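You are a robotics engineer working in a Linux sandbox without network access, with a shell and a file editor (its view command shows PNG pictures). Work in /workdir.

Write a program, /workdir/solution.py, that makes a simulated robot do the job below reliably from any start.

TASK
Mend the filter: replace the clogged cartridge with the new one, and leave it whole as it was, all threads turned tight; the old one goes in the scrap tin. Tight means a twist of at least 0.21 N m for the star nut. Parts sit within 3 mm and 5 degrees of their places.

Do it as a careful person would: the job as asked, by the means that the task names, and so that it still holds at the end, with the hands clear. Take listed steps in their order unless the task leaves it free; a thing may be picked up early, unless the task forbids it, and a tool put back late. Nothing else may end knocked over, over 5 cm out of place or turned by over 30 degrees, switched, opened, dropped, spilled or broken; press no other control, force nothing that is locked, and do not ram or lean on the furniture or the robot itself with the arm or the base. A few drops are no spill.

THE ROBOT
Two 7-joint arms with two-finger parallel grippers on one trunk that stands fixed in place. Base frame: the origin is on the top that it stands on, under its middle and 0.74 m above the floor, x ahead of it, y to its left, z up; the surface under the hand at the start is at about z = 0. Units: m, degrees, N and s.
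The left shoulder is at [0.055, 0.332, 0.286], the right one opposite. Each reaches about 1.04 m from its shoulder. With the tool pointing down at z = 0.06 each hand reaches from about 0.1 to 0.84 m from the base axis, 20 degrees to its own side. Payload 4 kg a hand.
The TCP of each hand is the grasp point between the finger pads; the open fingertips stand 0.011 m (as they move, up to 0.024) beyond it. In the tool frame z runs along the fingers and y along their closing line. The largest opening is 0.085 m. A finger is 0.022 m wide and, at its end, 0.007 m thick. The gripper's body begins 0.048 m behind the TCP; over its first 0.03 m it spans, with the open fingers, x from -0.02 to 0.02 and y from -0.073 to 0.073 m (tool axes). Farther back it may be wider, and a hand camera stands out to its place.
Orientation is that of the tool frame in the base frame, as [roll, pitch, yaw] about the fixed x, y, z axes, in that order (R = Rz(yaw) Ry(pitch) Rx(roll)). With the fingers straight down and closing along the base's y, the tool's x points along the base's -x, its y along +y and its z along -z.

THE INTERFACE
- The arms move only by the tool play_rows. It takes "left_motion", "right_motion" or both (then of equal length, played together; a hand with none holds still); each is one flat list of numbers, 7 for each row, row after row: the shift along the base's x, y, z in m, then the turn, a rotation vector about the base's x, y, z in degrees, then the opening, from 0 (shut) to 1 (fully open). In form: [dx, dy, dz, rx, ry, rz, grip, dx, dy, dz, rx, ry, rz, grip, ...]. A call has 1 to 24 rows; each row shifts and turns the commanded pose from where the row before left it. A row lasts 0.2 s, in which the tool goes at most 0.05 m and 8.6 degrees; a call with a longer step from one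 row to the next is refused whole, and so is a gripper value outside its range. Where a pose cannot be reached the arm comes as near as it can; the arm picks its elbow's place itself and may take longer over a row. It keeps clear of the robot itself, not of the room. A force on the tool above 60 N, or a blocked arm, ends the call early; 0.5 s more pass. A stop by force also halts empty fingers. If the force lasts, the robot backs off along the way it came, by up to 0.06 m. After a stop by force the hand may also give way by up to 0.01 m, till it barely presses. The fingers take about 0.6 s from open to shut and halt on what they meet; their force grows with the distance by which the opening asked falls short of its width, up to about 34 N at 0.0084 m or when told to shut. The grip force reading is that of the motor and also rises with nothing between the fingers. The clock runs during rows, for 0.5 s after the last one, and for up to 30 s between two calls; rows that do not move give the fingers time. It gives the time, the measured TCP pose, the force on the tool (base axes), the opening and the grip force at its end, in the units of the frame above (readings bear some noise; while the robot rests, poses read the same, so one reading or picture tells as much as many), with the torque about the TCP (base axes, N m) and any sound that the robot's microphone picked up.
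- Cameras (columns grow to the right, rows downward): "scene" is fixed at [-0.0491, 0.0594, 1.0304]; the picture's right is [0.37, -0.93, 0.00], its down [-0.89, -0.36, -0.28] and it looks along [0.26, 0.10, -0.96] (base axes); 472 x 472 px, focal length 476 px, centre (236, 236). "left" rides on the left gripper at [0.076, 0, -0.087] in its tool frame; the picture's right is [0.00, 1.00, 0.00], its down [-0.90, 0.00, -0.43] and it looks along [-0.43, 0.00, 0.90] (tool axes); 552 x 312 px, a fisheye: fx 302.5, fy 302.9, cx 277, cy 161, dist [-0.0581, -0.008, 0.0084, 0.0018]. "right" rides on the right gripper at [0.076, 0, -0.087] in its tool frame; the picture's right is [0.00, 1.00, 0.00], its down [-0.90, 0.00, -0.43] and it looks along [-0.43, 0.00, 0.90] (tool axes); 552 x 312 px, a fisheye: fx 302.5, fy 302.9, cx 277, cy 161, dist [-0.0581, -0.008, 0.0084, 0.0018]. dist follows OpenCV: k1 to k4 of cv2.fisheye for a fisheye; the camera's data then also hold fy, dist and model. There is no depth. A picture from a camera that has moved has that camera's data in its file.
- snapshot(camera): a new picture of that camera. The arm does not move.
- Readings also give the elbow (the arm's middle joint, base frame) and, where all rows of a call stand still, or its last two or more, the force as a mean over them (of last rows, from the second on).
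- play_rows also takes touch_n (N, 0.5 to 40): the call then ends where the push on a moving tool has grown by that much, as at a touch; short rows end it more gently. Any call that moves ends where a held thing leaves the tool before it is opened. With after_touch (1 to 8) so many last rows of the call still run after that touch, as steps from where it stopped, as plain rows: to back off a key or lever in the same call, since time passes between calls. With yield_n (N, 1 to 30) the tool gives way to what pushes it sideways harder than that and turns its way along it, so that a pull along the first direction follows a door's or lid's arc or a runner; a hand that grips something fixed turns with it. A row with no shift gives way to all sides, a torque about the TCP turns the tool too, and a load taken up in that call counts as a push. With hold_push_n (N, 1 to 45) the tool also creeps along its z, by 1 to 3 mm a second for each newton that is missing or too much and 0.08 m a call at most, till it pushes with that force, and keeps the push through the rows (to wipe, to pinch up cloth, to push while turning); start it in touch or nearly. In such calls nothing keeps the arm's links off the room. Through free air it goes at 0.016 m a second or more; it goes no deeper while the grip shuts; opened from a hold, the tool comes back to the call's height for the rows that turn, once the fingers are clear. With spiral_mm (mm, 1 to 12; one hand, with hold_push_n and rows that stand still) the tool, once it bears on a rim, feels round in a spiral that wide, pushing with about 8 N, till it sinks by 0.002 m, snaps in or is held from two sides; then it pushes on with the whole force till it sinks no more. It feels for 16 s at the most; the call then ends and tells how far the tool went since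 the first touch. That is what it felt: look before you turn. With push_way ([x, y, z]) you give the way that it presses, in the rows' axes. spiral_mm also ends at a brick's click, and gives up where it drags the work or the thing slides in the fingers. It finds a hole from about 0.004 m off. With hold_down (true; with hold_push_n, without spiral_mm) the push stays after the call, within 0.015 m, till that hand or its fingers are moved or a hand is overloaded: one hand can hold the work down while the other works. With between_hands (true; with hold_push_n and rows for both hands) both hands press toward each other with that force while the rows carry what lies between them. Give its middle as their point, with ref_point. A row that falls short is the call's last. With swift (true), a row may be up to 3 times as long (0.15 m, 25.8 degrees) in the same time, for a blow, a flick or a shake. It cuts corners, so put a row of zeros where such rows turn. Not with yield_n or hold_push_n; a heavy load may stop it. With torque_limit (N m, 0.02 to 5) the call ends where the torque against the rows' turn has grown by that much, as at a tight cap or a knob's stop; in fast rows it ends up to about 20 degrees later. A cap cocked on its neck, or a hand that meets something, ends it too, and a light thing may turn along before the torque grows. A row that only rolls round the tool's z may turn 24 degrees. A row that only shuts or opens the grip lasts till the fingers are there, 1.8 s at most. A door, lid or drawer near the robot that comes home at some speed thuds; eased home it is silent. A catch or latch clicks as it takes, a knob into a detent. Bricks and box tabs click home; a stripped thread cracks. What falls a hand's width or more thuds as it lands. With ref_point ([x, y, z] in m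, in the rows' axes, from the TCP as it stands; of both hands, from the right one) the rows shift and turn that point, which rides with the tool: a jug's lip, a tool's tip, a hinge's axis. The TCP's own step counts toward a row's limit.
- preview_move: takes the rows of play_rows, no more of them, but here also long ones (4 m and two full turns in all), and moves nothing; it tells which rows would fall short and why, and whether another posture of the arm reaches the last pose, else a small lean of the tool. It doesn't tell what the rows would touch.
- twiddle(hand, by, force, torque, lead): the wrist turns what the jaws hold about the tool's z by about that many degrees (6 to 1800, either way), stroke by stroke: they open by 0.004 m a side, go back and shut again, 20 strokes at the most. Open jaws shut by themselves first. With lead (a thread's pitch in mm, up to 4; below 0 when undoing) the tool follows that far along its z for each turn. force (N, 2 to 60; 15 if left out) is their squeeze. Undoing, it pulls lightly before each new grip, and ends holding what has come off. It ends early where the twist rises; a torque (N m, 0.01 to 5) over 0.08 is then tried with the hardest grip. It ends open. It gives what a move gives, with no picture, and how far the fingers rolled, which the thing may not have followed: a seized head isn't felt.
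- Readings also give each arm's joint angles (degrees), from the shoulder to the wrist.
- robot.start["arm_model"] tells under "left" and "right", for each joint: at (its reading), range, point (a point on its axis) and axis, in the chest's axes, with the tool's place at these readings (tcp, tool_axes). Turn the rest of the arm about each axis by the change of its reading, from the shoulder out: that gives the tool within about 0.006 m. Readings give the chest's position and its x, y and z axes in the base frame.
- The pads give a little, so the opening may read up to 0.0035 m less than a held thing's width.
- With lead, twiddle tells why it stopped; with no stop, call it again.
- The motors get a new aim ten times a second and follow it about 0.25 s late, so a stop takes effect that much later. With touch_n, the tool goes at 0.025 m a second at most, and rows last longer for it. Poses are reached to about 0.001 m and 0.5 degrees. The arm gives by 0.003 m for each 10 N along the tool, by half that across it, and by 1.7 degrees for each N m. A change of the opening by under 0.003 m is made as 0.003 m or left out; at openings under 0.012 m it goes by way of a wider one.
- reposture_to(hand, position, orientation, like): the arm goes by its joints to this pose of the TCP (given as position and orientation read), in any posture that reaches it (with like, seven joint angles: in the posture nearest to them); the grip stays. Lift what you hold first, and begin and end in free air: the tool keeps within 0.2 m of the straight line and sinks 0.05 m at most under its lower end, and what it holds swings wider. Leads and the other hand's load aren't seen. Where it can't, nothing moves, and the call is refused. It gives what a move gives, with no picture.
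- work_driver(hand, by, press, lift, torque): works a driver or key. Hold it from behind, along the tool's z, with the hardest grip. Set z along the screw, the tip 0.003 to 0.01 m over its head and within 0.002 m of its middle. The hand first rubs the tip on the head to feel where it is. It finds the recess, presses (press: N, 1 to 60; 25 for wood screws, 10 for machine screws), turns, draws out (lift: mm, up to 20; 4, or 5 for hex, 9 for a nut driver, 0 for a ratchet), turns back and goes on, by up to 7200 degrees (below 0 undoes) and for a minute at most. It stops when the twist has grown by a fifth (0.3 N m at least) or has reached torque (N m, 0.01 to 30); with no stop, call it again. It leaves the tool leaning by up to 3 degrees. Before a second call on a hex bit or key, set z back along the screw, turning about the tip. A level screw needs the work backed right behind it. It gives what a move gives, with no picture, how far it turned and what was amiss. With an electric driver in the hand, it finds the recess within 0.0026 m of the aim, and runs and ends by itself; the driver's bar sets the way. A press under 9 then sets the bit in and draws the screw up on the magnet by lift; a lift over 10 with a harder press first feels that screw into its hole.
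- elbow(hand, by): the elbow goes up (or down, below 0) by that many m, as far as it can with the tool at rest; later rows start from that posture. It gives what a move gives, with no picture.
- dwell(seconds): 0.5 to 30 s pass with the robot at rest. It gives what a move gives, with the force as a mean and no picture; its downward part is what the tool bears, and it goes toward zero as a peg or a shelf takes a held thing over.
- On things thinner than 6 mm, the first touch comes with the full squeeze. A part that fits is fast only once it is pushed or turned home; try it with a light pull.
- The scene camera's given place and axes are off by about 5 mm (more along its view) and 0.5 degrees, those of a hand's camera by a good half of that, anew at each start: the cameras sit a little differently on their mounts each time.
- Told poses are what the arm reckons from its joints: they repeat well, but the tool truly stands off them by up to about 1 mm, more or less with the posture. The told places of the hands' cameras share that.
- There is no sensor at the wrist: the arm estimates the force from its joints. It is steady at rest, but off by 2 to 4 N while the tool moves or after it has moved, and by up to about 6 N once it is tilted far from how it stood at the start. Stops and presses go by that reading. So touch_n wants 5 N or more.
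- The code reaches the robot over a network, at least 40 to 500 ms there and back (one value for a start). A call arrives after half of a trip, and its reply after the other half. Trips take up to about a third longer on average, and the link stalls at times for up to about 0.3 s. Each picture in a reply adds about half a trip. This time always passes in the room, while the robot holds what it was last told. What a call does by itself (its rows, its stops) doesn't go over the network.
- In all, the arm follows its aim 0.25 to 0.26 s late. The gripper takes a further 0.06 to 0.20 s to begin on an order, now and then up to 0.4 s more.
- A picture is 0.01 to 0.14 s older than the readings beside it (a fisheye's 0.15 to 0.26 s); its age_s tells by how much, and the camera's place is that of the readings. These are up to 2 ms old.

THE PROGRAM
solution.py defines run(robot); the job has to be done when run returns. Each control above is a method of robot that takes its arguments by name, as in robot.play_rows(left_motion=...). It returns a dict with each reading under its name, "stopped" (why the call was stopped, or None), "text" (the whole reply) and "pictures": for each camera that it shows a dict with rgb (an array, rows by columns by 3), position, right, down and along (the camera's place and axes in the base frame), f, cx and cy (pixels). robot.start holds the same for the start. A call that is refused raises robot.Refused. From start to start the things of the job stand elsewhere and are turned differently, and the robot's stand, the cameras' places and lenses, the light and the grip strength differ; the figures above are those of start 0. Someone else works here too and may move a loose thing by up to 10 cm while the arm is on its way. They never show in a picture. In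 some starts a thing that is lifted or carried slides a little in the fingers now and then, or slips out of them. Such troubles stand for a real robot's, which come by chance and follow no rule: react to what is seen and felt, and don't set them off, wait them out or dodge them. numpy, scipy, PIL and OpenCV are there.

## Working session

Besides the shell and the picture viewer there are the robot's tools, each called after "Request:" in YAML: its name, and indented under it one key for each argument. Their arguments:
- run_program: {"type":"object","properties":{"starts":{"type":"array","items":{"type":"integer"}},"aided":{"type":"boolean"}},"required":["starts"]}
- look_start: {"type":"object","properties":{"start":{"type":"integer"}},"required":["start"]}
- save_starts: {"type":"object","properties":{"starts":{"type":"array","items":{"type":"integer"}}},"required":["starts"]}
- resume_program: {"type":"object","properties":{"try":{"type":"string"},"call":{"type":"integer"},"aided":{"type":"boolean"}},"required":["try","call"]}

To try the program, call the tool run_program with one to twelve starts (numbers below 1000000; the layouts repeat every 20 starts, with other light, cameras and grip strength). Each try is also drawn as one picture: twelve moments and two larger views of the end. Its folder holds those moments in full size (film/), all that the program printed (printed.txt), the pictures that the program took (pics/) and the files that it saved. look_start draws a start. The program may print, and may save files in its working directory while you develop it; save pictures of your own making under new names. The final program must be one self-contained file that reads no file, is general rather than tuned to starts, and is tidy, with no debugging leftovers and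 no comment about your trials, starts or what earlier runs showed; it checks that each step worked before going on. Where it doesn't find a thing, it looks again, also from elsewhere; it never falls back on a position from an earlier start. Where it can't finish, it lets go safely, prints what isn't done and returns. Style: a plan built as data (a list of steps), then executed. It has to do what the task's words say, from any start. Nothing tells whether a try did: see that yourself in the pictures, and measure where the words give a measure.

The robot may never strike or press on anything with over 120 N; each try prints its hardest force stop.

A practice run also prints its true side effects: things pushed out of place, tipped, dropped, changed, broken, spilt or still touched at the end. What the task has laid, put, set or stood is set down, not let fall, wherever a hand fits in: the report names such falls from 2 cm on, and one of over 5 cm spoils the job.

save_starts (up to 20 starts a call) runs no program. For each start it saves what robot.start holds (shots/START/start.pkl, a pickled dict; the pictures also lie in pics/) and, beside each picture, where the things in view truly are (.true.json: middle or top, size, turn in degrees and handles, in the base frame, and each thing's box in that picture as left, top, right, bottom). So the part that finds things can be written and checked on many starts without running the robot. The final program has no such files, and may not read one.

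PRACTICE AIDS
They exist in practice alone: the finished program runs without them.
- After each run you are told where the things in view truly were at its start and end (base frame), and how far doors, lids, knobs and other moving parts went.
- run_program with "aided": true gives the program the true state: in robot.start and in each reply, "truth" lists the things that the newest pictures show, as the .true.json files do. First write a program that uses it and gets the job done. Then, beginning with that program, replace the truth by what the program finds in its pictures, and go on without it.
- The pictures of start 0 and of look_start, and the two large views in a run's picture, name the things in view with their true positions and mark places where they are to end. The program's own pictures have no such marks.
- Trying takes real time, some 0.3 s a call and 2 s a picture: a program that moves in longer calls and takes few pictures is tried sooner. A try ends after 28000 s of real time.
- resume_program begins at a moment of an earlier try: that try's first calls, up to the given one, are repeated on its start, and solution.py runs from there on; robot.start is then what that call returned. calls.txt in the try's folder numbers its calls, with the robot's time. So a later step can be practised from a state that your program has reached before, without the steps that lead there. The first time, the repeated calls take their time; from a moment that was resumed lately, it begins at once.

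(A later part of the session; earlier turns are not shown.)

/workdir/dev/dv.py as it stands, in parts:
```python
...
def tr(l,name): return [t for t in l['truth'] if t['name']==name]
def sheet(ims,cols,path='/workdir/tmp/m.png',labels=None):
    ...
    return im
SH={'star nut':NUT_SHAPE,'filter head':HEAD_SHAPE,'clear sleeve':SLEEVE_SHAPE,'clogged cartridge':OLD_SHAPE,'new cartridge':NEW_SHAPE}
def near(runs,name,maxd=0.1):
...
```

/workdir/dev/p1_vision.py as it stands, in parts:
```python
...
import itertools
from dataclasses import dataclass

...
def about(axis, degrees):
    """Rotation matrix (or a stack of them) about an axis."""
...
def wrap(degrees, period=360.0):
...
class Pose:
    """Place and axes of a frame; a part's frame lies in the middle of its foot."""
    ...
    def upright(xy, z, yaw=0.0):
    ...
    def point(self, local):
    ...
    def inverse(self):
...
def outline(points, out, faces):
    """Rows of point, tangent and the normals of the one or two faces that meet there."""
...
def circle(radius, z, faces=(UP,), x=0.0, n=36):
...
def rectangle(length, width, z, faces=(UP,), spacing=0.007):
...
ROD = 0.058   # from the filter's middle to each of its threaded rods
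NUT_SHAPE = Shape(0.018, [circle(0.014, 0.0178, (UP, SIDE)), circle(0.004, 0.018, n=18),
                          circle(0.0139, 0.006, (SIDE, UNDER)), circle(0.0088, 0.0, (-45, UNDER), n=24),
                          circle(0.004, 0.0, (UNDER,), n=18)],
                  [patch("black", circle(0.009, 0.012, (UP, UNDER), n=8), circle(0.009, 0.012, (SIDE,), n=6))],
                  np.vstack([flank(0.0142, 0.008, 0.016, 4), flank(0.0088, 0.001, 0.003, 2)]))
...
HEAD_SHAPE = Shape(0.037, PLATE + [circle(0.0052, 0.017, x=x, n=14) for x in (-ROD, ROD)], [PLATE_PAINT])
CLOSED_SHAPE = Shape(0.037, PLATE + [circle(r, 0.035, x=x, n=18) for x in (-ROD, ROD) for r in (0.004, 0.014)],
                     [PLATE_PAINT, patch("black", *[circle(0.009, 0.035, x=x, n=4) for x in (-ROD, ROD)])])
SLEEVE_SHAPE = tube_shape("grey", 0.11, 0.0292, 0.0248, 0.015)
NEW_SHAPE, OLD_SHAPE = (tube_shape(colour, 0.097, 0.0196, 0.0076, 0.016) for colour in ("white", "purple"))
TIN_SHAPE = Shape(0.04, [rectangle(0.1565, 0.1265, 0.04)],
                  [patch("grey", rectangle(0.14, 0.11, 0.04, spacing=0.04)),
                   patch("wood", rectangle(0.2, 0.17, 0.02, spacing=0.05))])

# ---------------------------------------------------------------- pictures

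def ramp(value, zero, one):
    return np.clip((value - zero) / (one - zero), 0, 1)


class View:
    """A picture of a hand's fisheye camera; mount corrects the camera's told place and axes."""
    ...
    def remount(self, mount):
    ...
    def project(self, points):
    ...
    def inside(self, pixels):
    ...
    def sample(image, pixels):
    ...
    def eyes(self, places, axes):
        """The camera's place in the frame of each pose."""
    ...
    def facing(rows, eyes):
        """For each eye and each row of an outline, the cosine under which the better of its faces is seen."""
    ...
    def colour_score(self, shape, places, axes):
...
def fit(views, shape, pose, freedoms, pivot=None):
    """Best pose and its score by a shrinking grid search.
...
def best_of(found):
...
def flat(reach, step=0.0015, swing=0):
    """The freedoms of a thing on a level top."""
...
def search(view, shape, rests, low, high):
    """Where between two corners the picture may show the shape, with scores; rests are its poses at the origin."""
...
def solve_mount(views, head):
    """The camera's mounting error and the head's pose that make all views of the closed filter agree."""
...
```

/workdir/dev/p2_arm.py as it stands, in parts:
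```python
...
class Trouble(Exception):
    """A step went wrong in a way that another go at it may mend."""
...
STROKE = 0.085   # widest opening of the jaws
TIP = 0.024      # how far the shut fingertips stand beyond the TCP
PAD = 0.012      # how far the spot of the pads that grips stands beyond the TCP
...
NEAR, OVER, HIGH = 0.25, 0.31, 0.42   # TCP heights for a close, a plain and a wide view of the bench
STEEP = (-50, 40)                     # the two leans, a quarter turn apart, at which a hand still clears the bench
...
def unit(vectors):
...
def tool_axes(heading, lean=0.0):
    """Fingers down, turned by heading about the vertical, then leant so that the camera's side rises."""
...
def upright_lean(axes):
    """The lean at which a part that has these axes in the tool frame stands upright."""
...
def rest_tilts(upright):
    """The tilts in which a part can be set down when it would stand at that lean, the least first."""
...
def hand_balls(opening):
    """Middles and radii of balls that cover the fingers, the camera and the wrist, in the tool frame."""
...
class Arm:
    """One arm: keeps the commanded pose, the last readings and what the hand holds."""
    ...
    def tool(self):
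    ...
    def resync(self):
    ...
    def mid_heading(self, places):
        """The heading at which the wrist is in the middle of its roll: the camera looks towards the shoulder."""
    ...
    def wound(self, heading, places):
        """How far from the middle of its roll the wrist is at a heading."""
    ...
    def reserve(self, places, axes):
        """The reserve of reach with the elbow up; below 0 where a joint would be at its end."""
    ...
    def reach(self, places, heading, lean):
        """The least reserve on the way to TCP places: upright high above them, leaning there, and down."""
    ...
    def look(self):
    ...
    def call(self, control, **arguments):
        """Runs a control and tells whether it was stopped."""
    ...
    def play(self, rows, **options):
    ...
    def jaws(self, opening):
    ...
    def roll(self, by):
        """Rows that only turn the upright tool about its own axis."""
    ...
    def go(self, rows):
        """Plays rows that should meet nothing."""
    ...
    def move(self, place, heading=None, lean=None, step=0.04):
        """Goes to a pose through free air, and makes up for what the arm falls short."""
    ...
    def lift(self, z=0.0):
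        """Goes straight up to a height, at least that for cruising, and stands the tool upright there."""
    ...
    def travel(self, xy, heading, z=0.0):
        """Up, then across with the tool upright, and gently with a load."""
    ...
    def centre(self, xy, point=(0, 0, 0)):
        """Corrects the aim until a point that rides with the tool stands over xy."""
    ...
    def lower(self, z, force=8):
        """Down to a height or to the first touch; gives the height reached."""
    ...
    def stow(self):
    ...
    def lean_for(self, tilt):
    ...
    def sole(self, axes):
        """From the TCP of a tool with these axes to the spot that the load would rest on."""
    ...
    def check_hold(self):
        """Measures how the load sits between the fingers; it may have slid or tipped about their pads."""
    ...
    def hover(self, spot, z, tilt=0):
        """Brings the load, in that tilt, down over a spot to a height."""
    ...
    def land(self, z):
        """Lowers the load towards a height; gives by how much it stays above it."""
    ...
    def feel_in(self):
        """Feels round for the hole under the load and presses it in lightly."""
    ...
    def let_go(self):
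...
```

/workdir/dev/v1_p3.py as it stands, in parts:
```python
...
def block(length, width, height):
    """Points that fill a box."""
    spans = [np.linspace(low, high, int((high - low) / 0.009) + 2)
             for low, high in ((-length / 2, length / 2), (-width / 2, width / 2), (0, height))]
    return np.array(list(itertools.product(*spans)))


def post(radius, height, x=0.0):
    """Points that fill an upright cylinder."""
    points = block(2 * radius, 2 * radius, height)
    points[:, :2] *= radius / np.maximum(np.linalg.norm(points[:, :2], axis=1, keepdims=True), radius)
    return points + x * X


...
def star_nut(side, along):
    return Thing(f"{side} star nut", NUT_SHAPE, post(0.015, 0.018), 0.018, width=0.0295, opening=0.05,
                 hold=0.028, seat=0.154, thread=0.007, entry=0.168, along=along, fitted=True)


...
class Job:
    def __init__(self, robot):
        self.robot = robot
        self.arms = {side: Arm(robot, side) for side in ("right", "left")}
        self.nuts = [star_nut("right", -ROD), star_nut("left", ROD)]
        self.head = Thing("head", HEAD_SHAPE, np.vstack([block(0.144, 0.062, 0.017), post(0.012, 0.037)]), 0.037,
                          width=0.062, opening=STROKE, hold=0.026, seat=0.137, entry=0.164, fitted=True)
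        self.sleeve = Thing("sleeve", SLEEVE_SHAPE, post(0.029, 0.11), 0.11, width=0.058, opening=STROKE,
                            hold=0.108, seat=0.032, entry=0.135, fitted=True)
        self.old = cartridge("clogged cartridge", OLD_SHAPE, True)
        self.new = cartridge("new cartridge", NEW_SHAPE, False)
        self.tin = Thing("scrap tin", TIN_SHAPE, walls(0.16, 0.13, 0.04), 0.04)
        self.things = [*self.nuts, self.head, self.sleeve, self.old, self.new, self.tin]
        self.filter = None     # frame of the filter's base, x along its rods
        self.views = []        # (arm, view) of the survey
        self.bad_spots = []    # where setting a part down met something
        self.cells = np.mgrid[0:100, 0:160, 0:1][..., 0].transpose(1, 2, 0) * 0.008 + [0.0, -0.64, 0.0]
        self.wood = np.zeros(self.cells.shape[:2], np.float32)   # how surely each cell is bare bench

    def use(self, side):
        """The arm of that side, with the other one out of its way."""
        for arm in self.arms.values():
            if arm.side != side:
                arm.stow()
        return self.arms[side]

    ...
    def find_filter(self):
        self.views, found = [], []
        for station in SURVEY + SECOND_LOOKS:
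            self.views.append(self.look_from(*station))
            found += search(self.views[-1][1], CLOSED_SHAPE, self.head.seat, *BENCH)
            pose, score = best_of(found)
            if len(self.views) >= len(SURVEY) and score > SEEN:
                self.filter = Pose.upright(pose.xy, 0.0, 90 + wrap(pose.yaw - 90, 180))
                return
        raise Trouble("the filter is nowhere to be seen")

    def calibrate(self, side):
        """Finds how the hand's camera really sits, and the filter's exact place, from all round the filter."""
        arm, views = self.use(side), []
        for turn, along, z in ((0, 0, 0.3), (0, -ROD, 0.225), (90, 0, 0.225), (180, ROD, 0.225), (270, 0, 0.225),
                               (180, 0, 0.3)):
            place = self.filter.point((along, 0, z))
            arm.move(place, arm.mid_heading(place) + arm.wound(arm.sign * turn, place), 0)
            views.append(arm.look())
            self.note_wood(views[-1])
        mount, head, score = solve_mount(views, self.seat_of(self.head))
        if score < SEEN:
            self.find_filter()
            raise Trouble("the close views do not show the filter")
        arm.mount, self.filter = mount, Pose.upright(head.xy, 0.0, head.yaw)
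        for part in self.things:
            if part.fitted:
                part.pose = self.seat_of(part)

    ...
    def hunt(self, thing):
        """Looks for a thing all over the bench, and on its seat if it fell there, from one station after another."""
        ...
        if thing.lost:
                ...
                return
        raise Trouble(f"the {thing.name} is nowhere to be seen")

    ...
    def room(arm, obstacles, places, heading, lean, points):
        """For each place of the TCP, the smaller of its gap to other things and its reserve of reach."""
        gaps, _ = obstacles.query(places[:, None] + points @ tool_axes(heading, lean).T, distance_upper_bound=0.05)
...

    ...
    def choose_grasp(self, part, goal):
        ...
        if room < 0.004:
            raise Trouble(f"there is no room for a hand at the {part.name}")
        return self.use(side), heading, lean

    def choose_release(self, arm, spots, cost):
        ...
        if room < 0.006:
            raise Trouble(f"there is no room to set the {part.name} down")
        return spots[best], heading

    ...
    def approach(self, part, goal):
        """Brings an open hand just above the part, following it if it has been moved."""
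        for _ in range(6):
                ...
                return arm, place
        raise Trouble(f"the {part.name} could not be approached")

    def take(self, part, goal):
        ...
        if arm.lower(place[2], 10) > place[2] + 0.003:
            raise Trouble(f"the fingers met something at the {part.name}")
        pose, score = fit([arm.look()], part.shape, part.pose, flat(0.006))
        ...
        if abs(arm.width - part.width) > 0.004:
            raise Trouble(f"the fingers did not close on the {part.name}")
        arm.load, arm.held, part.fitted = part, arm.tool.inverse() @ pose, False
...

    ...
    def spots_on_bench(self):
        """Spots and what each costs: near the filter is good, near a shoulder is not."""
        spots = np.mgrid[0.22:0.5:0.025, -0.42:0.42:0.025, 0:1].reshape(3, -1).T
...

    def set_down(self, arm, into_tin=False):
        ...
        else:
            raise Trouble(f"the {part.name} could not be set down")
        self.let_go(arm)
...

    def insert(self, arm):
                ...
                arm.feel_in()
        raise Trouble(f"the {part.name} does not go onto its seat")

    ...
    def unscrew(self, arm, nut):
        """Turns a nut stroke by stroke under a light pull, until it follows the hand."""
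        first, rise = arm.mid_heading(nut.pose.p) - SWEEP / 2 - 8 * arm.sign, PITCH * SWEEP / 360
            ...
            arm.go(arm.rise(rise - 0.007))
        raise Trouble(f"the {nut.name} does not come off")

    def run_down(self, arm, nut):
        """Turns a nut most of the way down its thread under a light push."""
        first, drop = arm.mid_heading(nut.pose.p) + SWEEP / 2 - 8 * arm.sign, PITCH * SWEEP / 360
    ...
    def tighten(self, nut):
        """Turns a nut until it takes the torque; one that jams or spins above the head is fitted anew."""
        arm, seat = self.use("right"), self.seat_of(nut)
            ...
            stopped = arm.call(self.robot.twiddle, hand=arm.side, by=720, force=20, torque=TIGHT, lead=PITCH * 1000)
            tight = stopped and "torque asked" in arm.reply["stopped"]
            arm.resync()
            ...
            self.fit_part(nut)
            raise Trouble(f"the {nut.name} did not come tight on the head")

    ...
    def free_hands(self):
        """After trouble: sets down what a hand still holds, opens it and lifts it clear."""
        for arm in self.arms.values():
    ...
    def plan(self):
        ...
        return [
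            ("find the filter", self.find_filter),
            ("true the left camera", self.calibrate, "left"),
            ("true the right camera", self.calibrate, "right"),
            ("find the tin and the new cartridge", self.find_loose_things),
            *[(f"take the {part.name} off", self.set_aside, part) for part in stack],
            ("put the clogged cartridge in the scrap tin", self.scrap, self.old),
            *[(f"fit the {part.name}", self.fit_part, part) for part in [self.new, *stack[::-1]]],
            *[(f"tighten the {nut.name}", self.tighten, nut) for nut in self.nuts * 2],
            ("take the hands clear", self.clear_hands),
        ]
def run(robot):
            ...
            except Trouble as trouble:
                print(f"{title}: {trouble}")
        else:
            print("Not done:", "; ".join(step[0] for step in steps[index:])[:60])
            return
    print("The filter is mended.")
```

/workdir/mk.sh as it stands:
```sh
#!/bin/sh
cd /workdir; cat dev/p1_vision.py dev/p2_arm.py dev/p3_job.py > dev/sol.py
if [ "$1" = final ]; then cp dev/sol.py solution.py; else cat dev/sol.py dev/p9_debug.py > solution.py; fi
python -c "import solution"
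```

```bash
cd /workdir/dev; python - <<'E'
s=open('p1_vision.py').read()
s=s.replace('''# ---------------------------------------------------------------- pictures
''','''# ---------------------------------------------------------------- pictures

SEEN = 0.52       # least score of a fit that counts as the thing itself
GLIMPSED = 0.42   # the same for a thing that the fingers hide in part

''')
open('p1_vision.py','w').write(s)
E
cat > p3_job.py <<'E'


# ---------------------------------------------------------------- things

def block(length, width, height):
    """Points that fill a box."""
    spans = [np.linspace(low, high, int((high - low) / 0.009) + 2)
             for low, high in ((-length / 2, length / 2), (-width / 2, width / 2), (0, height))]
    return np.array(list(itertools.product(*spans)))


def post(radius, height):
    """Points that fill an upright cylinder."""
    points = block(2 * radius, 2 * radius, height)
    points[:, :2] *= radius / np.maximum(np.linalg.norm(points[:, :2], axis=1, keepdims=True), radius)
    return points


def walls(length, width, height):
    return np.vstack([rectangle(length, width, z, spacing=0.01)[:, :3] for z in np.arange(height, -0.01, -0.02)])


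@dataclass(eq=False)
class Thing:
    """Something loose, with what is known of where it is. Heights are those of its foot."""
    name: str
    shape: Shape
    hull: np.ndarray
    tilts: tuple = (0,)       # in which it can come to rest
    reversible: bool = True   # it is the same after half a turn about the vertical, in any of them
    width: float = 0.0        # between the jaws
    opening: float = 0.0      # of the jaws as they come down round it
    hold: float = 0.0         # of the TCP above its foot
    seat: float = 0.0         # in the filter
    thread: float = 0.0       # how far it is screwed down to its seat
    entry: float = 0.0        # where it first meets the filter on its way down
    along: float = 0.0        # of its seat from the filter's middle
    fitted: bool = False
    lost: bool = False        # it has to be looked for before it is taken
    pose: Pose = None

    @property
    def middle(self):
        return self.pose.point(self.shape.middle)

    @property
    def floor(self):
        return self.middle[2] - self.depth(self.pose.R)

    @property
    def has_heading(self):
        """Whether it matters how it is turned about the vertical."""
        return self.shape.oblong or 20 < self.pose.tilt < 160

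    def depth(self, axes):
        """How far it reaches below its middle when it has these axes."""
        return -((self.hull - self.shape.middle) @ axes[2]).min()

    def rests(self, tilt, floor=0.0):
        """Its poses in a tilt on a floor, turned all ways, with its middle over the origin."""
        turns = [0.0]
        if self.shape.oblong or tilt % 180:
            turns = np.arange(0, 180, 10.0) if self.reversible else np.arange(0, 360, 30.0)
        return [Pose((floor + self.depth(axes)) * Z - axes @ self.shape.middle, axes)
                for axes in about(Z, turns) @ about(Y, tilt)]

    def turned_round(self):
        axes = about(Z, 180) @ self.pose.R
        return replace(self, pose=Pose(self.middle - axes @ self.shape.middle, axes))

    def grasp_place(self, heading, lean):
        """Where the TCP stands for the pads to meet it at the same spot whatever the lean, clear of its floor."""
        axes = tool_axes(heading, lean)
        place = self.pose.point((self.hold - PAD) * Z) - PAD * axes[:, 2]
        tips = place[2] + TIP * axes[2, 2] - 0.011 * abs(axes[2, 0])
        return place + max(self.floor + 0.002 - tips, 0) * Z


def star_nut(side, along):
    return Thing(f"{side} star nut", NUT_SHAPE, np.vstack([post(0.015, 0.012) + 0.006 * Z, post(0.009, 0.006)]),
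                 tilts=(0, 45, 90, 180), reversible=False, width=0.0295, opening=0.05, hold=0.028,
                 seat=0.154, thread=0.007, entry=0.168, along=along, fitted=True)


def cartridge(name, shape, fitted):
    return Thing(name, shape, post(0.02, 0.097), tilts=(0, 90), width=0.0395, opening=0.07, hold=0.102,
                 seat=0.038, entry=0.051, fitted=fitted)


PITCH = 0.00125    # of the rods' thread
SWEEP = 300        # degrees that the wrist turns a nut in one stroke
TIGHT = 0.3        # N m
TIN_FLOOR = 0.004
BENCH = np.array([[0.05, -0.54], [0.58, 0.54]])
BASE_HULL = np.vstack([block(0.15, 0.076, 0.032), block(0.19, 0.022, 0.007)]
                      + [points + side * x * X for side in (-1, 1)
                         for points, x in ((post(0.004, 0.168), ROD), (block(0.01, 0.14, 0.022), 0.035))])
TRUNK_HULL = walls(0.2, 0.1, 0.5)

HEADINGS = np.arange(0, 360, 30.0)
SURVEY = [("left", (0.33, 0.28), 270), ("left", (0.24, 0.14), 0),
          ("right", (0.33, -0.28), -270), ("right", (0.24, -0.14), 0)]
SECOND_LOOKS = [("right", (0.4, -0.15), 180), ("right", (0.33, -0.05), -90), ("right", (0.33, -0.25), 90),
                ("left", (0.4, 0.15), 180), ("left", (0.33, 0.05), 90), ("left", (0.33, 0.25), 90)]


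# ---------------------------------------------------------------- the job

class Job:
    def __init__(self, robot):
        self.robot = robot
        self.arms = {side: Arm(robot, side) for side in ("right", "left")}
        self.nuts = [star_nut("right", -ROD), star_nut("left", ROD)]
        self.head = Thing("head", HEAD_SHAPE, np.vstack([block(0.144, 0.062, 0.017), post(0.012, 0.037)]),
                          width=0.062, opening=STROKE, hold=0.026, seat=0.137, entry=0.164, fitted=True)
        self.sleeve = Thing("sleeve", SLEEVE_SHAPE, post(0.029, 0.11), tilts=(0, 90), width=0.058, opening=STROKE,
                            hold=0.108, seat=0.032, entry=0.135, fitted=True)
        self.old = cartridge("clogged cartridge", OLD_SHAPE, True)
        self.new = cartridge("new cartridge", NEW_SHAPE, False)
        self.tin = Thing("scrap tin", TIN_SHAPE, walls(0.16, 0.13, 0.04))
        self.things = [*self.nuts, self.head, self.sleeve, self.old, self.new, self.tin]
        self.filter = None     # frame of the filter's base, x along its rods
        self.views = []        # (arm, view) of the survey
        self.tried = []        # grasps chosen since the last one that held
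        self.bad_spots = []    # where setting a part down met something
        self.cells = np.mgrid[0:100, 0:160, 0:1][..., 0].transpose(1, 2, 0) * 0.008 + [0.0, -0.64, 0.0]
        self.wood = np.zeros(self.cells.shape[:2], np.float32)   # how surely each cell is bare bench

    def use(self, side):
        """The arm of that side, with the other one out of its way."""
        for arm in self.arms.values():
            if arm.side != side:
                arm.stow()
        return self.arms[side]

    def handiest(self, place):
        return max(self.arms.values(), key=lambda arm: min(arm.reach(place, arm.mid_heading(place), 0), 0.05))

    def seat_of(self, part, above=0.0):
        return self.filter @ Pose.upright((part.along, 0), part.seat + above)

    # ------------------------------------------------------------ finding

    def look_from(self, side, xy, heading, z=HIGH):
        arm = self.use(side)
        arm.travel(xy, heading, z)
        return arm.look()

    def find_filter(self):
        self.views, found = [], []
        for station in SURVEY + SECOND_LOOKS:
            view = self.look_from(*station)
            self.views.append((self.arms[station[0]], view))
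            found += search(view, CLOSED_SHAPE, self.head.rests(0, self.head.seat), *BENCH)
            pose, score = best_of(found)
            if len(self.views) >= len(SURVEY) and score > SEEN:
                self.filter = Pose.upright(pose.xy, 0.0, 90 + wrap(pose.yaw - 90, 180))
                return
        raise Trouble("the filter is nowhere to be seen")

    def calibrate(self, side):
        """Finds how the hand's camera really sits, and the filter's exact place, from all round the filter."""
        arm, views = self.use(side), []
        for turn, along, z in ((0, 0, 0.3), (0, -ROD, 0.225), (90, 0, 0.225), (180, ROD, 0.225), (270, 0, 0.225),
                               (180, 0, 0.3)):
            place = self.filter.point((along, 0, z))
            arm.move(place, arm.mid_heading(place) + arm.wound(arm.sign * turn, place), 0)
            views.append(arm.look())
            self.note_wood(views[-1])
        mount, head, score = solve_mount(views, self.seat_of(self.head))
        if score < SEEN:
            self.find_filter()
            raise Trouble("the close views do not show the filter")
        arm.mount, self.filter = mount, Pose.upright(head.xy, 0.0, head.yaw)
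        for part in self.things:
            if part.fitted:
                part.pose = self.seat_of(part)

    def find_loose_things(self):
        for arm, view in self.views:
            view.remount(arm.mount)
            self.note_wood(view)
        for thing in (self.tin, self.new):
            pose, score = best_of([match for _, view in self.views for match in self.matches(thing, view, *BENCH)])
            if score > SEEN + 0.05:
                thing.pose = pose
            else:
                self.hunt(thing)
        for frame, hull in [(self.filter, BASE_HULL)] + [(t.pose, t.hull) for t in (self.tin, self.new)]:
            local = frame.inverse().point(self.cells)[..., :2]
            self.wood[(abs(local) < abs(hull[:, :2]).max(0) + 0.012).all(-1)] = 1

    def in_plain_view(self, thing, pose, eye):
        top = pose.point(thing.shape.middle) + thing.depth(-pose.R) * Z
        return cKDTree(self.solids(thing)).query(np.linspace(top, eye, 80))[0].min() > 0.008

    def matches(self, thing, view, low, high, tilt=0, floor=0.0):
        """Where the picture shows a thing at rest; no drawing and nothing else known may pass for it."""
        def believable(pose):
            cell = np.argmin(np.linalg.norm(self.cells - pose.point(thing.shape.middle), axis=2))
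            return self.in_plain_view(thing, pose, view.camera.p) and (thing.pose is None or self.wood.flat[cell] > 0.5)

        return [match for match in search(view, thing.shape, thing.rests(tilt, floor), low, high) if believable(match[0])]

    def sight(self, thing, view):
        """Updates where a thing is, if the picture shows it where it was or on the bench nearby."""
        last, swing = thing.pose, 5 * (thing.has_heading and not thing.fitted)
        found = [fit([view], thing.shape, last, flat(0.006, swing=swing))]
        if not thing.fitted:
            low, high = np.clip([thing.middle[:2] - 0.15, thing.middle[:2] + 0.15], *BENCH)
            tilt = min(thing.tilts, key=lambda rest: abs(rest - last.tilt))
            found += [(pose, score - 0.08) for pose, score in self.matches(thing, view, low, high, tilt)]
        pose, score = best_of(found)
        if score > SEEN:
            thing.pose = pose
            if thing.shape.oblong and abs(wrap(pose.yaw - last.yaw)) > 90:
                thing.pose = thing.turned_round().pose
        return score > SEEN

    def guesses(self, thing, view, low, high):
        """All that may be a thing in a picture, the best first: in any tilt on the bench, or on the filter."""
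        regions = [(low, high, 0.0)]
        if thing.thread and self.head.fitted:
            regions.append((*np.clip([self.filter.xy - 0.075, self.filter.xy + 0.075], low, high), thing.seat))
        found = [match for (*corners, floor), tilt in itertools.product(regions, thing.tilts)
                 for match in self.matches(thing, view, *corners, tilt, floor)]
        if thing.seat and thing.pose is not None:
            found += [fit([view], thing.shape, self.seat_of(thing, above), flat(0.006))
                      for above in (0, thing.thread, thing.entry - thing.seat)]
        return [pose for pose, score in sorted(found, key=lambda match: -match[1]) if score > GLIMPSED]

    def examine(self, thing, guess, first_view):
        """The pose near a guess on which close views from all sides agree best, and its score."""
        middle, views = guess.point(thing.shape.middle), []
        arm = self.handiest(middle)
        for heading in arm.mid_heading(middle) + np.array([-135, -45, 45, 135]):
            aside = tool_axes(heading)[:, 0]
            place = middle + 0.45 * max(0.17 - middle[2], 0) * aside
            eye = place * [1, 1, 0] + 0.076 * aside + (NEAR + 0.087) * Z
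            if arm.reach(place * [1, 1, 0] + NEAR * Z, heading, 0) > 0 and (
                    self.on_seat(thing, guess) or self.in_plain_view(thing, guess, eye)):
                views.append(self.look_from(arm.side, place[:2], heading, NEAR))
        return self.agree(thing, guess, [first_view, *views]) if views else (guess, 0.0)

    def agree(self, thing, guess, views):
        """The pose near a guess that fits all the views best; the thing may lean on something."""
        middle = guess.point(thing.shape.middle)
        seeds = [guess] + [pose for view in views[1:]
                           for pose in self.guesses(thing, view, middle[:2] - 0.05, middle[:2] + 0.05)[:6]]
        pose, score = best_of([fit(views, thing.shape, seed, flat(0.006, 0.002, 8)) for seed in seeds])
        askew = fit(views, thing.shape, pose, flat(0.006, 0.003, 6) + [("shift", Z, 0.012, 0.004),
                                                                      ("turn", pose.R[:, 1], 21, 7)])
        return best_of([(pose, score), (askew[0], askew[1] - 0.05)])

    def on_seat(self, part, pose):
        return bool(part.seat) and pose.tilt < 20 and np.linalg.norm(pose.xy - self.seat_of(part).xy) < 0.01

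    def hunt(self, thing):
        """Looks for a thing from one station after another, and examines whatever may be it."""
        stations, ruled_out = SURVEY[::-1] + SECOND_LOOKS, []
        if thing.pose is not None:
            arm = self.handiest(thing.middle)
            stations = [(arm.side, thing.middle[:2], heading) for heading in arm.mid_heading(thing.middle) + [-120, 0, 120]
                        if arm.reserve(thing.middle * [1, 1, 0] + HIGH * Z, tool_axes(heading)) > 0] + stations
        for station in stations:
            view = self.look_from(*station)
            for guess in self.guesses(thing, view, *BENCH)[:3]:
                if all(np.linalg.norm(guess.point(thing.shape.middle) - place) > 0.03 for place in ruled_out):
                    pose, score = self.examine(thing, guess, view)
                    if score > SEEN:
                        thing.pose, thing.fitted, thing.lost = pose, self.on_seat(thing, pose), False
                        return
                    ruled_out.append(guess.point(thing.shape.middle))
        raise Trouble(f"the {thing.name} is nowhere to be seen")

    # ------------------------------------------------------------ room to move

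    def note_wood(self, view):
        pixels = view.project(self.cells)
        self.wood = np.maximum(self.wood, view.sample(view.colours["wood"], pixels) * view.inside(pixels))

    def solids(self, leave_out):
        return np.vstack([TRUNK_HULL, self.filter.point(BASE_HULL)]
                         + [thing.pose.point(thing.hull) for thing in self.things
                            if thing is not leave_out and thing.pose is not None])

    def obstacles(self, leave_out, floor=0.0):
        """All known things above a floor, and whatever hides the bench, taken to rise steeply from its outline."""
        hidden = cv2.morphologyEx(np.uint8(self.wood < 0.5), cv2.MORPH_OPEN, np.ones((3, 3), np.uint8))
        heights = np.minimum(0.022 * cv2.distanceTransform(hidden, cv2.DIST_L2, 5), 0.3)
        points = np.vstack([(self.cells + heights[..., None] * Z)[hidden > 0], self.solids(leave_out)])
        return cKDTree(points[points[:, 2] > floor + 0.003])

    @staticmethod
    def room(arm, obstacles, places, heading, lean, balls):
        """For each place of the TCP, the smaller of its gap to other things and its reserve of reach."""
        gaps, _ = obstacles.query(places[..., None, :] + balls[:, :3] @ tool_axes(heading, lean).T,
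                                  distance_upper_bound=0.1)
        return np.minimum(np.minimum((gaps - balls[:, 3]).min(-1), 1.5 * arm.reach(places, heading, lean)), 0.05)

    @staticmethod
    def can_bring(arm, part, goal):
        return max(arm.reach(goal + part.hold * Z, heading, 0) for heading in HEADINGS) > 0.004

    def choose_grasp(self, part, goal):
        """The arm, heading and lean with the most room; for a fallen part, one from which it can be stood up."""
        obstacles, options = self.obstacles(part, part.floor), []
        fallen = part.pose.tilt > 20
        headings = part.pose.yaw + np.array([0, 180]) if part.has_heading else HEADINGS
        leans = (0, -15, *STEEP) if fallen else (0, -15)
        if part.fitted:
            headings, leans = self.filter.yaw + np.array([0, 180]), (0,)
        guises = [part, part.turned_round()] if fallen and part.reversible else [part]
        for arm, guise, heading, lean in itertools.product(self.arms.values(), guises, headings, leans):
            place = guise.grasp_place(heading, lean)
            room = arm.reach(place, heading, lean) if part.fitted else self.room(
                arm, obstacles, place, heading, lean, hand_balls(part.opening))
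            if room > 0.004:
                grasp = arm.side, round(heading / 30) % 12, lean
                bother = (0.0005 * rest_tilts(upright_lean(tool_axes(heading, lean).T @ guise.pose.R))[0]
                          + 0.012 * bool(lean) + 0.004 * (arm.side == "left") + 2e-5 * abs(arm.wound(heading, place))
                          + 0.012 * self.tried.count(grasp) + 0.04 * (not self.can_bring(arm, part, goal)))
                options.append((min(room, 0.035) - bother, grasp, heading, guise.pose))
        if not options:
            raise Trouble(f"there is no room for a hand at the {part.name}")
        _, grasp, heading, part.pose = max(options, key=lambda option: option[0])
        self.tried.append(grasp)
        return self.use(grasp[0]), heading, grasp[2]

    def choose_release(self, arm, spots, cost):
        """The least tilt, and the spot and heading with the most room for the load, the hand and the next grasp."""
        part, hand = arm.load, hand_balls(arm.load.opening)
        obstacles, load = self.obstacles(part), arm.held.point(part.shape.edges[::3, :3])
        balls = np.vstack([hand, np.column_stack([load, np.zeros(len(load))])])
        cost = cost + sum(np.linalg.norm(spots - bad, axis=1) < 0.03 for bad in self.bad_spots)
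        for tilt in rest_tilts(upright_lean(arm.held.R)):
            lean, options = arm.lean_for(tilt), []
            for heading in HEADINGS:
                places = spots - arm.sole(tool_axes(heading, lean))
                room = np.min([self.room(arm, obstacles, places, heading, lean, balls)]
                              + [self.room(arm, obstacles, places, heading, later, hand)
                                 for later in (STEEP if tilt else [0])], 0)
                merit = room - cost - 2e-5 * abs(arm.wound(heading, places))
                best = np.argmax(merit)
                options.append((merit[best], room[best], best, heading))
            _, room, best, heading = max(options)
            if room > 0.006:
                return spots[best], heading, tilt
        raise Trouble(f"there is no room to set the {part.name} down")

    # ------------------------------------------------------------ taking

    def approach(self, part, goal):
        """Brings an open hand just above the part, following it if it has been moved."""
        for _ in range(6):
            if part.lost:
                self.hunt(part)
            arm, heading, lean = self.choose_grasp(part, goal)
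            planned = part.grasp_place(heading, lean)
            arm.travel(planned[:2], heading, OVER)
            for z, tip in ((OVER, 0), (planned[2] + 0.05, lean)):
                arm.go(arm.jaws(part.opening) + arm.line(arm.aim.p, lean=tip))
                arm.move(np.array([*part.grasp_place(heading, lean)[:2], z]))
                part.lost = not self.sight(part, arm.look())
                if part.lost or np.linalg.norm(part.grasp_place(heading, lean) - planned) > 0.012:
                    break
            else:
                heading = arm.heading + wrap(part.pose.yaw - heading, 180) * part.has_heading
                place = part.grasp_place(heading, lean)
                arm.move(place + 0.035 * Z, heading)
                arm.centre(place[:2])
                return arm, place
        raise Trouble(f"the {part.name} could not be approached")

    @staticmethod
    def between_fingers(arm, part):
        """The part's pose as the picture shows it between the open fingers."""
        pose, score = fit([arm.look()], part.shape, part.pose, flat(0.006))
        if score < GLIMPSED:
            part.lost = True
            raise Trouble(f"the {part.name} is not between the fingers")
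        return pose

    def pick(self, part, goal):
        """Grasps a part as it lies and lifts it clear."""
        arm, place = self.approach(part, goal)
        if arm.lower(place[2], 10) > place[2] + 0.003:
            raise Trouble(f"the fingers met something at the {part.name}")
        pose = self.between_fingers(arm, part)
        if part.fitted and part.thread:
            self.unscrew(arm, part)
            pose = Pose(arm.tool.p - part.hold * Z, pose.R)
        else:
            arm.go(arm.jaws(0))
        if abs(arm.width - part.width) > 0.004:
            part.lost = True
            raise Trouble(f"the fingers did not close on the {part.name}")
        arm.load, arm.held, part.fitted, self.tried = part, arm.tool.inverse() @ pose, False, []
        arm.held.p[1] -= arm.held.point(part.shape.middle)[1]
        arm.go(arm.rise(0.02, 0.007) + arm.line([*arm.aim.xy, arm.cruise], step=0.03))
        arm.check_hold()
        return arm

    def take(self, part, goal):
        """Gets a part upright in a hand that reaches the goal; a fallen one is stood up by quarter turns."""
        for _ in range(6):
            arm = self.pick(part, goal)
            if abs(upright_lean(arm.held.R)) < 24 and self.can_bring(arm, part, goal):
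                return arm
            self.set_down(arm)
        raise Trouble(f"the {part.name} could not be stood up")

    # ------------------------------------------------------------ putting

    def spots_in_tin(self):
        spots = self.tin.pose.point(np.mgrid[-0.04:0.041:0.01, -0.02:0.021:0.01, 0:1].reshape(3, -1).T)
        spots[:, 2] = TIN_FLOOR
        return spots, 0.05 * np.linalg.norm(spots - self.tin.pose.p, axis=1)

    def spots_on_bench(self):
        """Spots and what each costs: near the filter is good, near a shoulder is not."""
        spots = np.mgrid[0.22:0.5:0.025, -0.42:0.42:0.025, 0:1].reshape(3, -1).T
        spots = spots[np.linalg.norm(spots - self.tin.pose.p, axis=1) > 0.1]
        shoulder = np.min([np.linalg.norm(spots[:, :2] - arm.shoulder[:2], axis=1) for arm in self.arms.values()], 0)
        return spots, 0.03 * np.linalg.norm(spots - self.filter.p, axis=1) + 0.2 * np.maximum(0.34 - shoulder, 0)

    def set_down(self, arm, into_tin=False):
        """Sets the load down, as upright as can be, on a free spot of the bench or in the tin."""
        part = arm.load
        others = [self.tin] if into_tin else [t for t in self.things if not t.fitted and t is not part]
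        for _ in range(5):
            spot, heading, tilt = self.choose_release(arm, *(self.spots_in_tin() if into_tin else self.spots_on_bench()))
            arm.travel(spot[:2], heading)
            view, before = arm.check_hold(), [thing.pose.xy for thing in others]
            seen = [self.sight(thing, view) for thing in others]
            if into_tin and not seen[0]:
                self.hunt(self.tin)
            elif all(np.linalg.norm(thing.pose.xy - xy) < 0.012 for thing, xy in zip(others, before)):
                arm.hover(spot, spot[2] + 0.02, tilt)
                if arm.land(spot[2] - 0.005) < 0.013:
                    break
                self.bad_spots.append(spot)
        else:
            raise Trouble(f"the {part.name} could not be set down")
        arm.let_go()
        part.pose = Pose.upright(part.middle, spot[2], part.pose.yaw)
        arm.go(arm.rise(0.04, 0.015))
        arm.lift(OVER)
        if tilt or not self.sight(part, arm.look()):
            self.hunt(part)

    def insert(self, arm):
        """Lowers the load onto its seat; a nut comes to rest where its thread begins."""
        part = arm.load
        rest = self.seat_of(part, part.thread)
        heading = self.filter.yaw + 180 * (arm.side == "right")
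        if part.shape.oblong:
            heading = arm.heading + rest.yaw - (arm.tool @ arm.held).yaw
        for _ in range(3):
            arm.travel(rest.xy, heading)
            arm.check_hold()
            arm.hover(rest.p, part.entry + 0.012)
            arm.centre(rest.xy, arm.held.p)
            for _ in range(3):
                gap = arm.land(rest.p[2])
                if gap < -0.004:
                    part.lost = True
                    raise Trouble(f"the {part.name} sinks past its seat")
                if gap < 0.003:
                    arm.let_go()
                    part.fitted, part.pose = True, rest
                    self.between_fingers(arm, part)
                    return
                arm.feel_in()
        raise Trouble(f"the {part.name} does not go onto its seat")

    # ------------------------------------------------------------ threads

    def unscrew(self, arm, nut):
        """Turns a nut stroke by stroke under a light pull, until it follows the hand."""
        first, rise = arm.mid_heading(nut.pose.p) - SWEEP / 2 - 8 * arm.sign, PITCH * SWEEP / 360
        for _ in range(16):
            place = nut.pose.p + nut.hold * Z
            arm.go(arm.jaws(0.043) + arm.roll(first - arm.heading) + arm.line(place))
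            low = arm.tool.p[2]
            arm.go(arm.jaws(0) + arm.rise(0.0025) + arm.roll(SWEEP) + arm.rise(0.0045))
            if arm.tool.p[2] > low + 0.0048:
                return
            nut.pose = self.seat_of(nut, min(nut.pose.p[2] - nut.seat + rise, nut.thread))
            arm.go(arm.rise(rise - 0.007))
        raise Trouble(f"the {nut.name} does not come off")

    def run_down(self, arm, nut):
        """Turns a nut most of the way down its thread under a light push."""
        first, drop = arm.mid_heading(nut.pose.p) + SWEEP / 2 - 8 * arm.sign, PITCH * SWEEP / 360
        arm.go(arm.line(arm.aim.p + 0.003 * Z, lean=0))
        while nut.pose.p[2] - drop > nut.seat:
            arm.go(arm.jaws(0.043) + arm.roll(first - arm.heading) + arm.line(nut.pose.p + nut.hold * Z))
            if arm.play(arm.jaws(0) + arm.rise(-0.002) + arm.roll(-SWEEP), torque_limit=0.45):
                break
            nut.pose = Pose(nut.pose.p - drop * Z, nut.pose.R)
        arm.go(arm.jaws(0.043))

    def tighten(self, nut):
        """Turns a nut until it takes the torque; one that jams or spins above the head is fitted anew."""
        arm, seat = self.use("right"), self.seat_of(nut)
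        place = seat.p + (nut.hold + 0.001) * Z
        arm.travel(place[:2], arm.mid_heading(place) + 20)
        arm.go(arm.jaws(0.043))
        arm.move(place + 0.03 * Z)
        arm.centre(place[:2])
        arm.lower(place[2], 10)
        for _ in range(4):
            stopped = arm.call(self.robot.twiddle, hand=arm.side, by=720, force=20, torque=TIGHT, lead=PITCH * 1000)
            tight = stopped and "torque asked" in arm.reply["stopped"]
            arm.resync()
            if tight:
                break
        arm.go(arm.jaws(0.05))
        nut.pose, score = fit([arm.look()], nut.shape, self.seat_of(nut, 0.003), [("shift", Z, 0.008, 0.001)])
        arm.go(arm.rise(0.04))
        nut.lost = score < GLIMPSED
        if not tight or nut.lost or nut.pose.p[2] > nut.seat + 0.0035:
            self.fit_part(nut)
            raise Trouble(f"the {nut.name} did not come tight on the head")

    # ------------------------------------------------------------ steps

    def set_aside(self, part):
        if part.lost:
            self.hunt(part)
        if part.fitted or part.floor > 0.01 or np.linalg.norm(part.middle[:2] - self.filter.xy) < 0.15:
            self.set_down(self.take(part, self.seat_of(part).p))

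    def in_tin(self, part):
        return (abs(self.tin.pose.inverse().point(part.middle)) < [0.07, 0.055, 0.06]).all()

    def scrap(self, part):
        if part.lost:
            self.hunt(part)
        if not self.in_tin(part):
            self.set_down(self.take(part, self.tin.pose.p), into_tin=True)
        if not self.in_tin(part):
            raise Trouble(f"the {part.name} is not in the tin")

    def fit_part(self, part):
        arm = self.take(part, self.seat_of(part).p)
        self.insert(arm)
        if part.thread:
            self.run_down(arm, part)
        arm.go(arm.rise(0.04, 0.015))

    def free_hands(self):
        """After trouble: sets down what a hand still holds, opens it and lifts it clear."""
        for arm in self.arms.values():
            if arm.load:
                self.set_down(arm)
            elif arm.aim.p[2] < NEAR - 0.005:
                arm.go(arm.jaws(max(arm.width + 0.012, 0.043)) + arm.rise(0.03, 0.015))
                arm.lift()

    def clear_hands(self):
        for arm in self.arms.values():
            arm.stow()

    def give_up(self):
        """Lets go safely: a load that found no spot is lowered onto whatever is under it."""
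        with contextlib.suppress(Trouble):
            self.free_hands()
        for arm in self.arms.values():
            with contextlib.suppress(Trouble):
                if arm.load:
                    arm.land(0.0)
                    arm.let_go()
                arm.stow()

    def plan(self):
        stack = [*self.nuts, self.head, self.sleeve]
        return [
            ("find the filter", self.find_filter),
            ("true the left camera", self.calibrate, "left"),
            ("true the right camera", self.calibrate, "right"),
            ("find the tin and the new cartridge", self.find_loose_things),
            *[(f"take the {part.name} off", self.set_aside, part) for part in stack],
            ("put the clogged cartridge in the scrap tin", self.scrap, self.old),
            *[(f"fit the {part.name}", self.fit_part, part) for part in [self.new, *stack[::-1]]],
            *[(f"tighten the {nut.name}", self.tighten, nut) for nut in self.nuts * 2],
            ("take the hands clear", self.clear_hands),
        ]


def run(robot):
    job = Job(robot)
    steps = job.plan()
    for index, (title, action, *arguments) in enumerate(steps):
        for attempt in range(4):
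            try:
                if attempt:
                    job.free_hands()
                action(*arguments)
                break
            except Trouble as trouble:
                print(f"{title}: {trouble}")
        else:
            job.give_up()
            print("Not done:", "; ".join(dict.fromkeys(step[0] for step in steps[index:])))
            return
    print("The filter is mended.")
E
sed -i 's/^from dataclasses import dataclass/from dataclasses import dataclass, replace/' p1_vision.py; cd ..; ./mk.sh final; cat > tmp/ev2.py <<'E'
# offline: guesses in the high views and agreement of the close views, on the drop test's pictures
import sys,re,time; sys.path.insert(0,'/workdir/dev')
from dv import *
class R: start={f'{s}_{k}':v for s in('left','right') for k,v in(('position',[.3,0,.4]),('orientation',[180,0,180]),('width',.085),('joint angles',[0]*7))}
TN=lambda p:{'head':'filter head','sleeve':'clear sleeve'}.get(p.name,'star nut' if 'nut' in p.name else p.name)
def job(L):
    J=Job(R); t=[t for l in L[:9] for t in l['truth']]
    g=lambda n:[x for x in t if x['name']==n]
    J.filter=Pose.upright(g('filter head')[0]['centre'],0,90)
    for p in J.things:
        if p.fitted: p.pose=J.seat_of(p)
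    tin=(g('scrap tin')+g('flt scrap'))[0]; J.tin.pose=Pose.upright(tin.get('centre',tin.get('top')),0,tin['yaw']); J.new.pose=Pose.upright(g('new cartridge')[0]['centre'],0)
    m=[l['mount'] for l in L if l['mount'].any()][0]
    for l in L[:9]: J.note_wood(View(l['pic'],m if l['hand']=='right' else l['mount']))
    for frame,hull in [(J.filter,BASE_HULL)]+[(t.pose,t.hull) for t in (J.tin,J.new)]:
        local=frame.inverse().point(J.cells)[...,:2]; J.wood[(abs(local)<abs(hull[:,:2]).max(0)+0.012).all(-1)]=1
    return J
if __name__=='__main__':
  ims=[];lab=[]
  for n in sys.argv[1:]:
    L=load(n); J=job(L); by={p.name:p for p in J.things}
    for line in open(f'/workdir/runs/{n}/log.txt'):
        m=re.match(r'DROP (.*) (lift|travel) .*-> \((\[.*\]), (\d+), .*pic (\d+)',line)
        if not m: continue
        p=by[m[1]]; c=np.array(eval(m[3])); tilt=int(m[4]); i=int(m[5]); p.fitted=False
        if c[2]<0: continue
        V=[View(l['pic'],l['mount']) for l in L[i:i+4] if l['tag'][-1]=='shot']; t0=time.time(); out=[]; hit=None
        for v in V[:2]:
            G=J.guesses(p,v,*BENCH); d=[np.linalg.norm(g.point(p.shape.middle)-c) for g in G]
            k=[j for j,x in enumerate(d) if x<0.04]; out.append('%s/%d'%(k[0] if k else '-',len(G)))
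            if k and hit is None: hit=G[k[0]],v
        t1=time.time()
        if hit:
            pose,s=J.agree(p,hit[0],[hit[1]]+V[2:]); out+=['score %.2f tilt %.0f err'%(s,pose.tilt),np.round(1000*(pose.point(p.shape.middle)-c)).astype(int)]
            p.pose=pose; p.fitted=J.on_seat(p,pose)
        else: p.pose=Pose.upright(c,0)
        print(n[-2:],p.name[:11],tilt,c,*out,p.fitted*'seat','%.0f+%.0fs'%(t1-t0,time.time()-t1),flush=True)
E
(python tmp/ev2.py 022_start62 022_start65 022_start67 > tmp/a.txt 2>&1 & python tmp/ev2.py 022_start66 022_start69 022_start70 > tmp/b.txt 2>&1; wait); cat tmp/a.txt tmp/b.txt
```

```text
62 new cartrid 90 [ 0.21 -0.2   0.02] 0/2 0/2 score 0.72 tilt 90 err [0 0 0]  10+4s
62 right star  45 [ 0.28 -0.1   0.01] 0/13 0/7 score 0.75 tilt 45 err [1 0 0]  6+2s
Traceback (most recent call last):
  File "/workdir/tmp/ev2.py", line 37, in <module>
    print(n[-2:],p.name[:11],tilt,c,*out,p.fitted*'seat','%.0f+%.0fs'%(t1-t0,time.time()-t1),flush=True)
                                         ~~~~~~~~^~~~~~~
TypeError: can't multiply sequence by non-int of type 'numpy.bool'
Traceback (most recent call last):
  File "/workdir/tmp/ev2.py", line 37, in <module>
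    print(n[-2:],p.name[:11],tilt,c,*out,p.fitted*'seat','%.0f+%.0fs'%(t1-t0,time.time()-t1),flush=True)
                                         ~~~~~~~~^~~~~~~
TypeError: can't multiply sequence by non-int of type 'numpy.bool'
```

```bash
cd /workdir; sed -i "s/p.fitted\*'seat'/int(p.fitted)*'seat'/" tmp/ev2.py; export OMP_NUM_THREADS=1; (python tmp/ev2.py 022_start62 022_start65 022_start67 > tmp/a.txt 2>&1 & python tmp/ev2.py 022_start66 022_start69 022_start70 > tmp/b.txt 2>&1; wait); cat tmp/a.txt tmp/b.txt
```

```text
62 new cartrid 90 [ 0.21 -0.2   0.02] 0/2 0/2 score 0.72 tilt 90 err [0 0 0]  5+4s
62 right star  45 [ 0.28 -0.1   0.01] 0/13 0/7 score 0.75 tilt 45 err [1 0 0]  6+2s
62 left star n 0 [0.36 0.06 0.17] 0/10 0/11 score 0.64 tilt 0 err [0 0 0] seat 7+4s
62 left star n 90 [ 0.33 -0.1   0.01] 8/12 0/13 score 0.30 tilt 0 err [39 11 -6]  6+3s
65 new cartrid 0 [ 0.37 -0.12  0.05] 0/1 0/1 score 0.79 tilt 0 err [ 0 -1 -1]  6+3s
65 new cartrid 90 [ 0.44 -0.11  0.02] 0/1 0/2 score 0.73 tilt 90 err [0 0 0]  6+3s
65 right star  180 [0.46 0.06 0.01] 0/9 0/11 score 0.70 tilt 0 err [1 0 0]  8+4s
65 left star n 90 [ 0.61 -0.56  0.01] -/5 -/10  5+0s
65 head 0 [ 0.38 -0.16  0.02] 0/3 0/4 score 0.81 tilt 0 err [ 0  0 -1]  1+1s
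65 head 0 [ 0.2  -0.07  0.02] 0/3 0/2 score 0.82 tilt 0 err [ 1 -1 -1]  0+1s
65 sleeve 0 [0.36 0.1  0.09] 0/2 0/3 score 0.81 tilt 0 err [0 0 0] seat 8+4s
65 sleeve 90 [ 0.32 -0.42  0.03] -/2 0/1 score 0.49 tilt 90 err [ 0 -1  0]  8+4s
65 clogged car 90 [ 0.32 -0.1   0.02] 0/1 0/2 score 0.66 tilt 90 err [0 0 0]  4+3s
67 new cartrid 90 [ 0.36 -0.1   0.02] 0/1 0/1 score 0.68 tilt 90 err [1 0 0]  7+4s
67 right star  45 [0.36 0.14 0.01] 1/7 0/11 score 0.65 tilt 45 err [1 0 0]  8+4s
66 new cartrid 0 [ 0.36 -0.34  0.05] 0/1 0/1 score 0.77 tilt 0 err [ 0  0 -1]  5+3s
66 new cartrid 90 [ 0.47 -0.14  0.02] 0/1 0/1 score 0.63 tilt 90 err [-1 -1  0]  5+4s
66 right star  0 [ 0.32 -0.12  0.01] 1/13 0/12 score 0.67 tilt 0 err [ 0 -1  0]  6+2s
66 left star n 0 [0.36 0.06 0.17] 0/11 0/10 score 0.59 tilt 0 err [0 0 0] seat 7+4s
66 head 0 [0.36 0.   0.16] 0/3 0/3 score 0.62 tilt 0 err [-1  0 -1] seat 1+2s
69 new cartrid 90 [ 0.4  -0.07  0.02] 0/1 0/3 score 0.71 tilt 90 err [-1  0  0]  5+3s
69 right star  180 [ 0.37 -0.15  0.01] 0/11 0/4 score 0.70 tilt 0 err [-1  0  0]  6+2s
70 right star  0 [ 0.36 -0.16  0.17] 1/17 0/8 score 0.63 tilt 0 err [ 0 -1  0] seat 8+3s
70 right star  90 [ 0.38 -0.07  0.17] 0/10 0/10 score 0.60 tilt 90 err [ 0 -2  0]  7+4s
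70 left star n 90 [ 0.05 -0.27  0.01] 5/13 2/16 score 0.51 tilt 90 err [ 6 -2  0]  6+0s
70 head 0 [ 0.36 -0.1   0.16] 0/3 0/3 score 0.70 tilt 0 err [-1 -1 -1] seat 1+1s
70 head 0 [ 0.07 -0.11  0.02] 0/4 0/3 score 0.82 tilt 0 err [ 0 -1 -1]  1+1s
70 sleeve 0 [ 0.36 -0.1   0.09] 0/7 0/4 score 0.82 tilt 0 err [ 0 -1  0] seat 10+3s
70 sleeve 0 [ 0.36 -0.1   0.09] 0/7 0/4 score 0.81 tilt 0 err [ 0 -1  0] seat 10+3s
70 clogged car 90 [0.48 0.01 0.02] 0/1 0/1 score 0.59 tilt 90 err [ 0 -1  0]  4+4s
```

```bash
cd /workdir; cat > tmp/ev3.py <<'E'
import sys; sys.path.insert(0,'/workdir/dev'); sys.path.insert(0,'/workdir/tmp')
from dv import *
def over(l,v,shape,pose,half,size=230):
    c=pose.point(shape.middle); uv=v.project(c); h=half*302/np.linalg.norm(c-v.camera.p); k=size/(2*h)
    A=np.array([[k,0,size/2-k*uv[0]],[0,k,size/2-k*uv[1]]]); im=cv2.warpAffine(l['pic']['rgb'],A,(size,size),flags=cv2.INTER_CUBIC); im=(255*(im/255.)**0.6).astype(np.uint8)
    e=v.eyes(pose.p[None],pose.R[None]); P=shape.edges[v.facing(shape.edges,e)[0]>0.05,:3]
    if len(shape.flanks): P=np.vstack([P,unit(np.cross(Z,e))*shape.flanks[:,:1]+shape.flanks[:,1:]*Z])
    for p in v.project(pose.point(P))*k+A[:,2]: cv2.circle(im,tuple(int(round(x)) for x in p),1,(255,0,0),-1)
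    return im
if __name__=='__main__':
    nut=star_nut('r',0); ims=[];lab=[]
    for n,idx in (('022_start65',(30,31,58)),('022_start69',(22,)),('017_start46',(22,23,76,73)),('022_start66',(30,32,33)),('017_start40',())):
        L=load(n)
        for i in idx:
            l=L[i]; v=View(l['pic'],l['mount']); T=tr(l,'star nut'); t=min(T,key=lambda t:(t['tilt']!=180,t['centre'][2])); c=np.array(t['centre']); S=[]
            for tilt in (0,180):
                r=nut.rests(tilt)[0]; S.append(fit([v],NUT_SHAPE,Pose(r.p+c*[1,1,0],r.R),flat(0.003)))
            ims.append(over(l,v,NUT_SHAPE,S[t['tilt']==180][0],0.021)); lab.append('%s:%d t%d up %.2f inv %.2f'%(n[-2:],i,t['tilt'],S[0][1],S[1][1]))
    L=load('022_start65'); sl=Thing('s',SLEEVE_SHAPE,post(.029,.11))
    l=L[70]; v=View(l['pic'],l['mount']); c=np.array(tr(l,'clear sleeve')[0]['centre'])
    p,s=best_of([fit([v],SLEEVE_SHAPE,Pose(r.p+c*[1,1,0],r.R),flat(0.003,swing=6)) for r in sl.rests(90)]); ims.append(over(l,v,SLEEVE_SHAPE,p,0.07)); lab.append('%.2f col %.2f'%(s,v.colour_score(SLEEVE_SHAPE,p.p[None],p.R[None])[0]))
    sheet(ims,6,labels=lab)
E
python tmp/ev3.py
```

```text
(no output)
```

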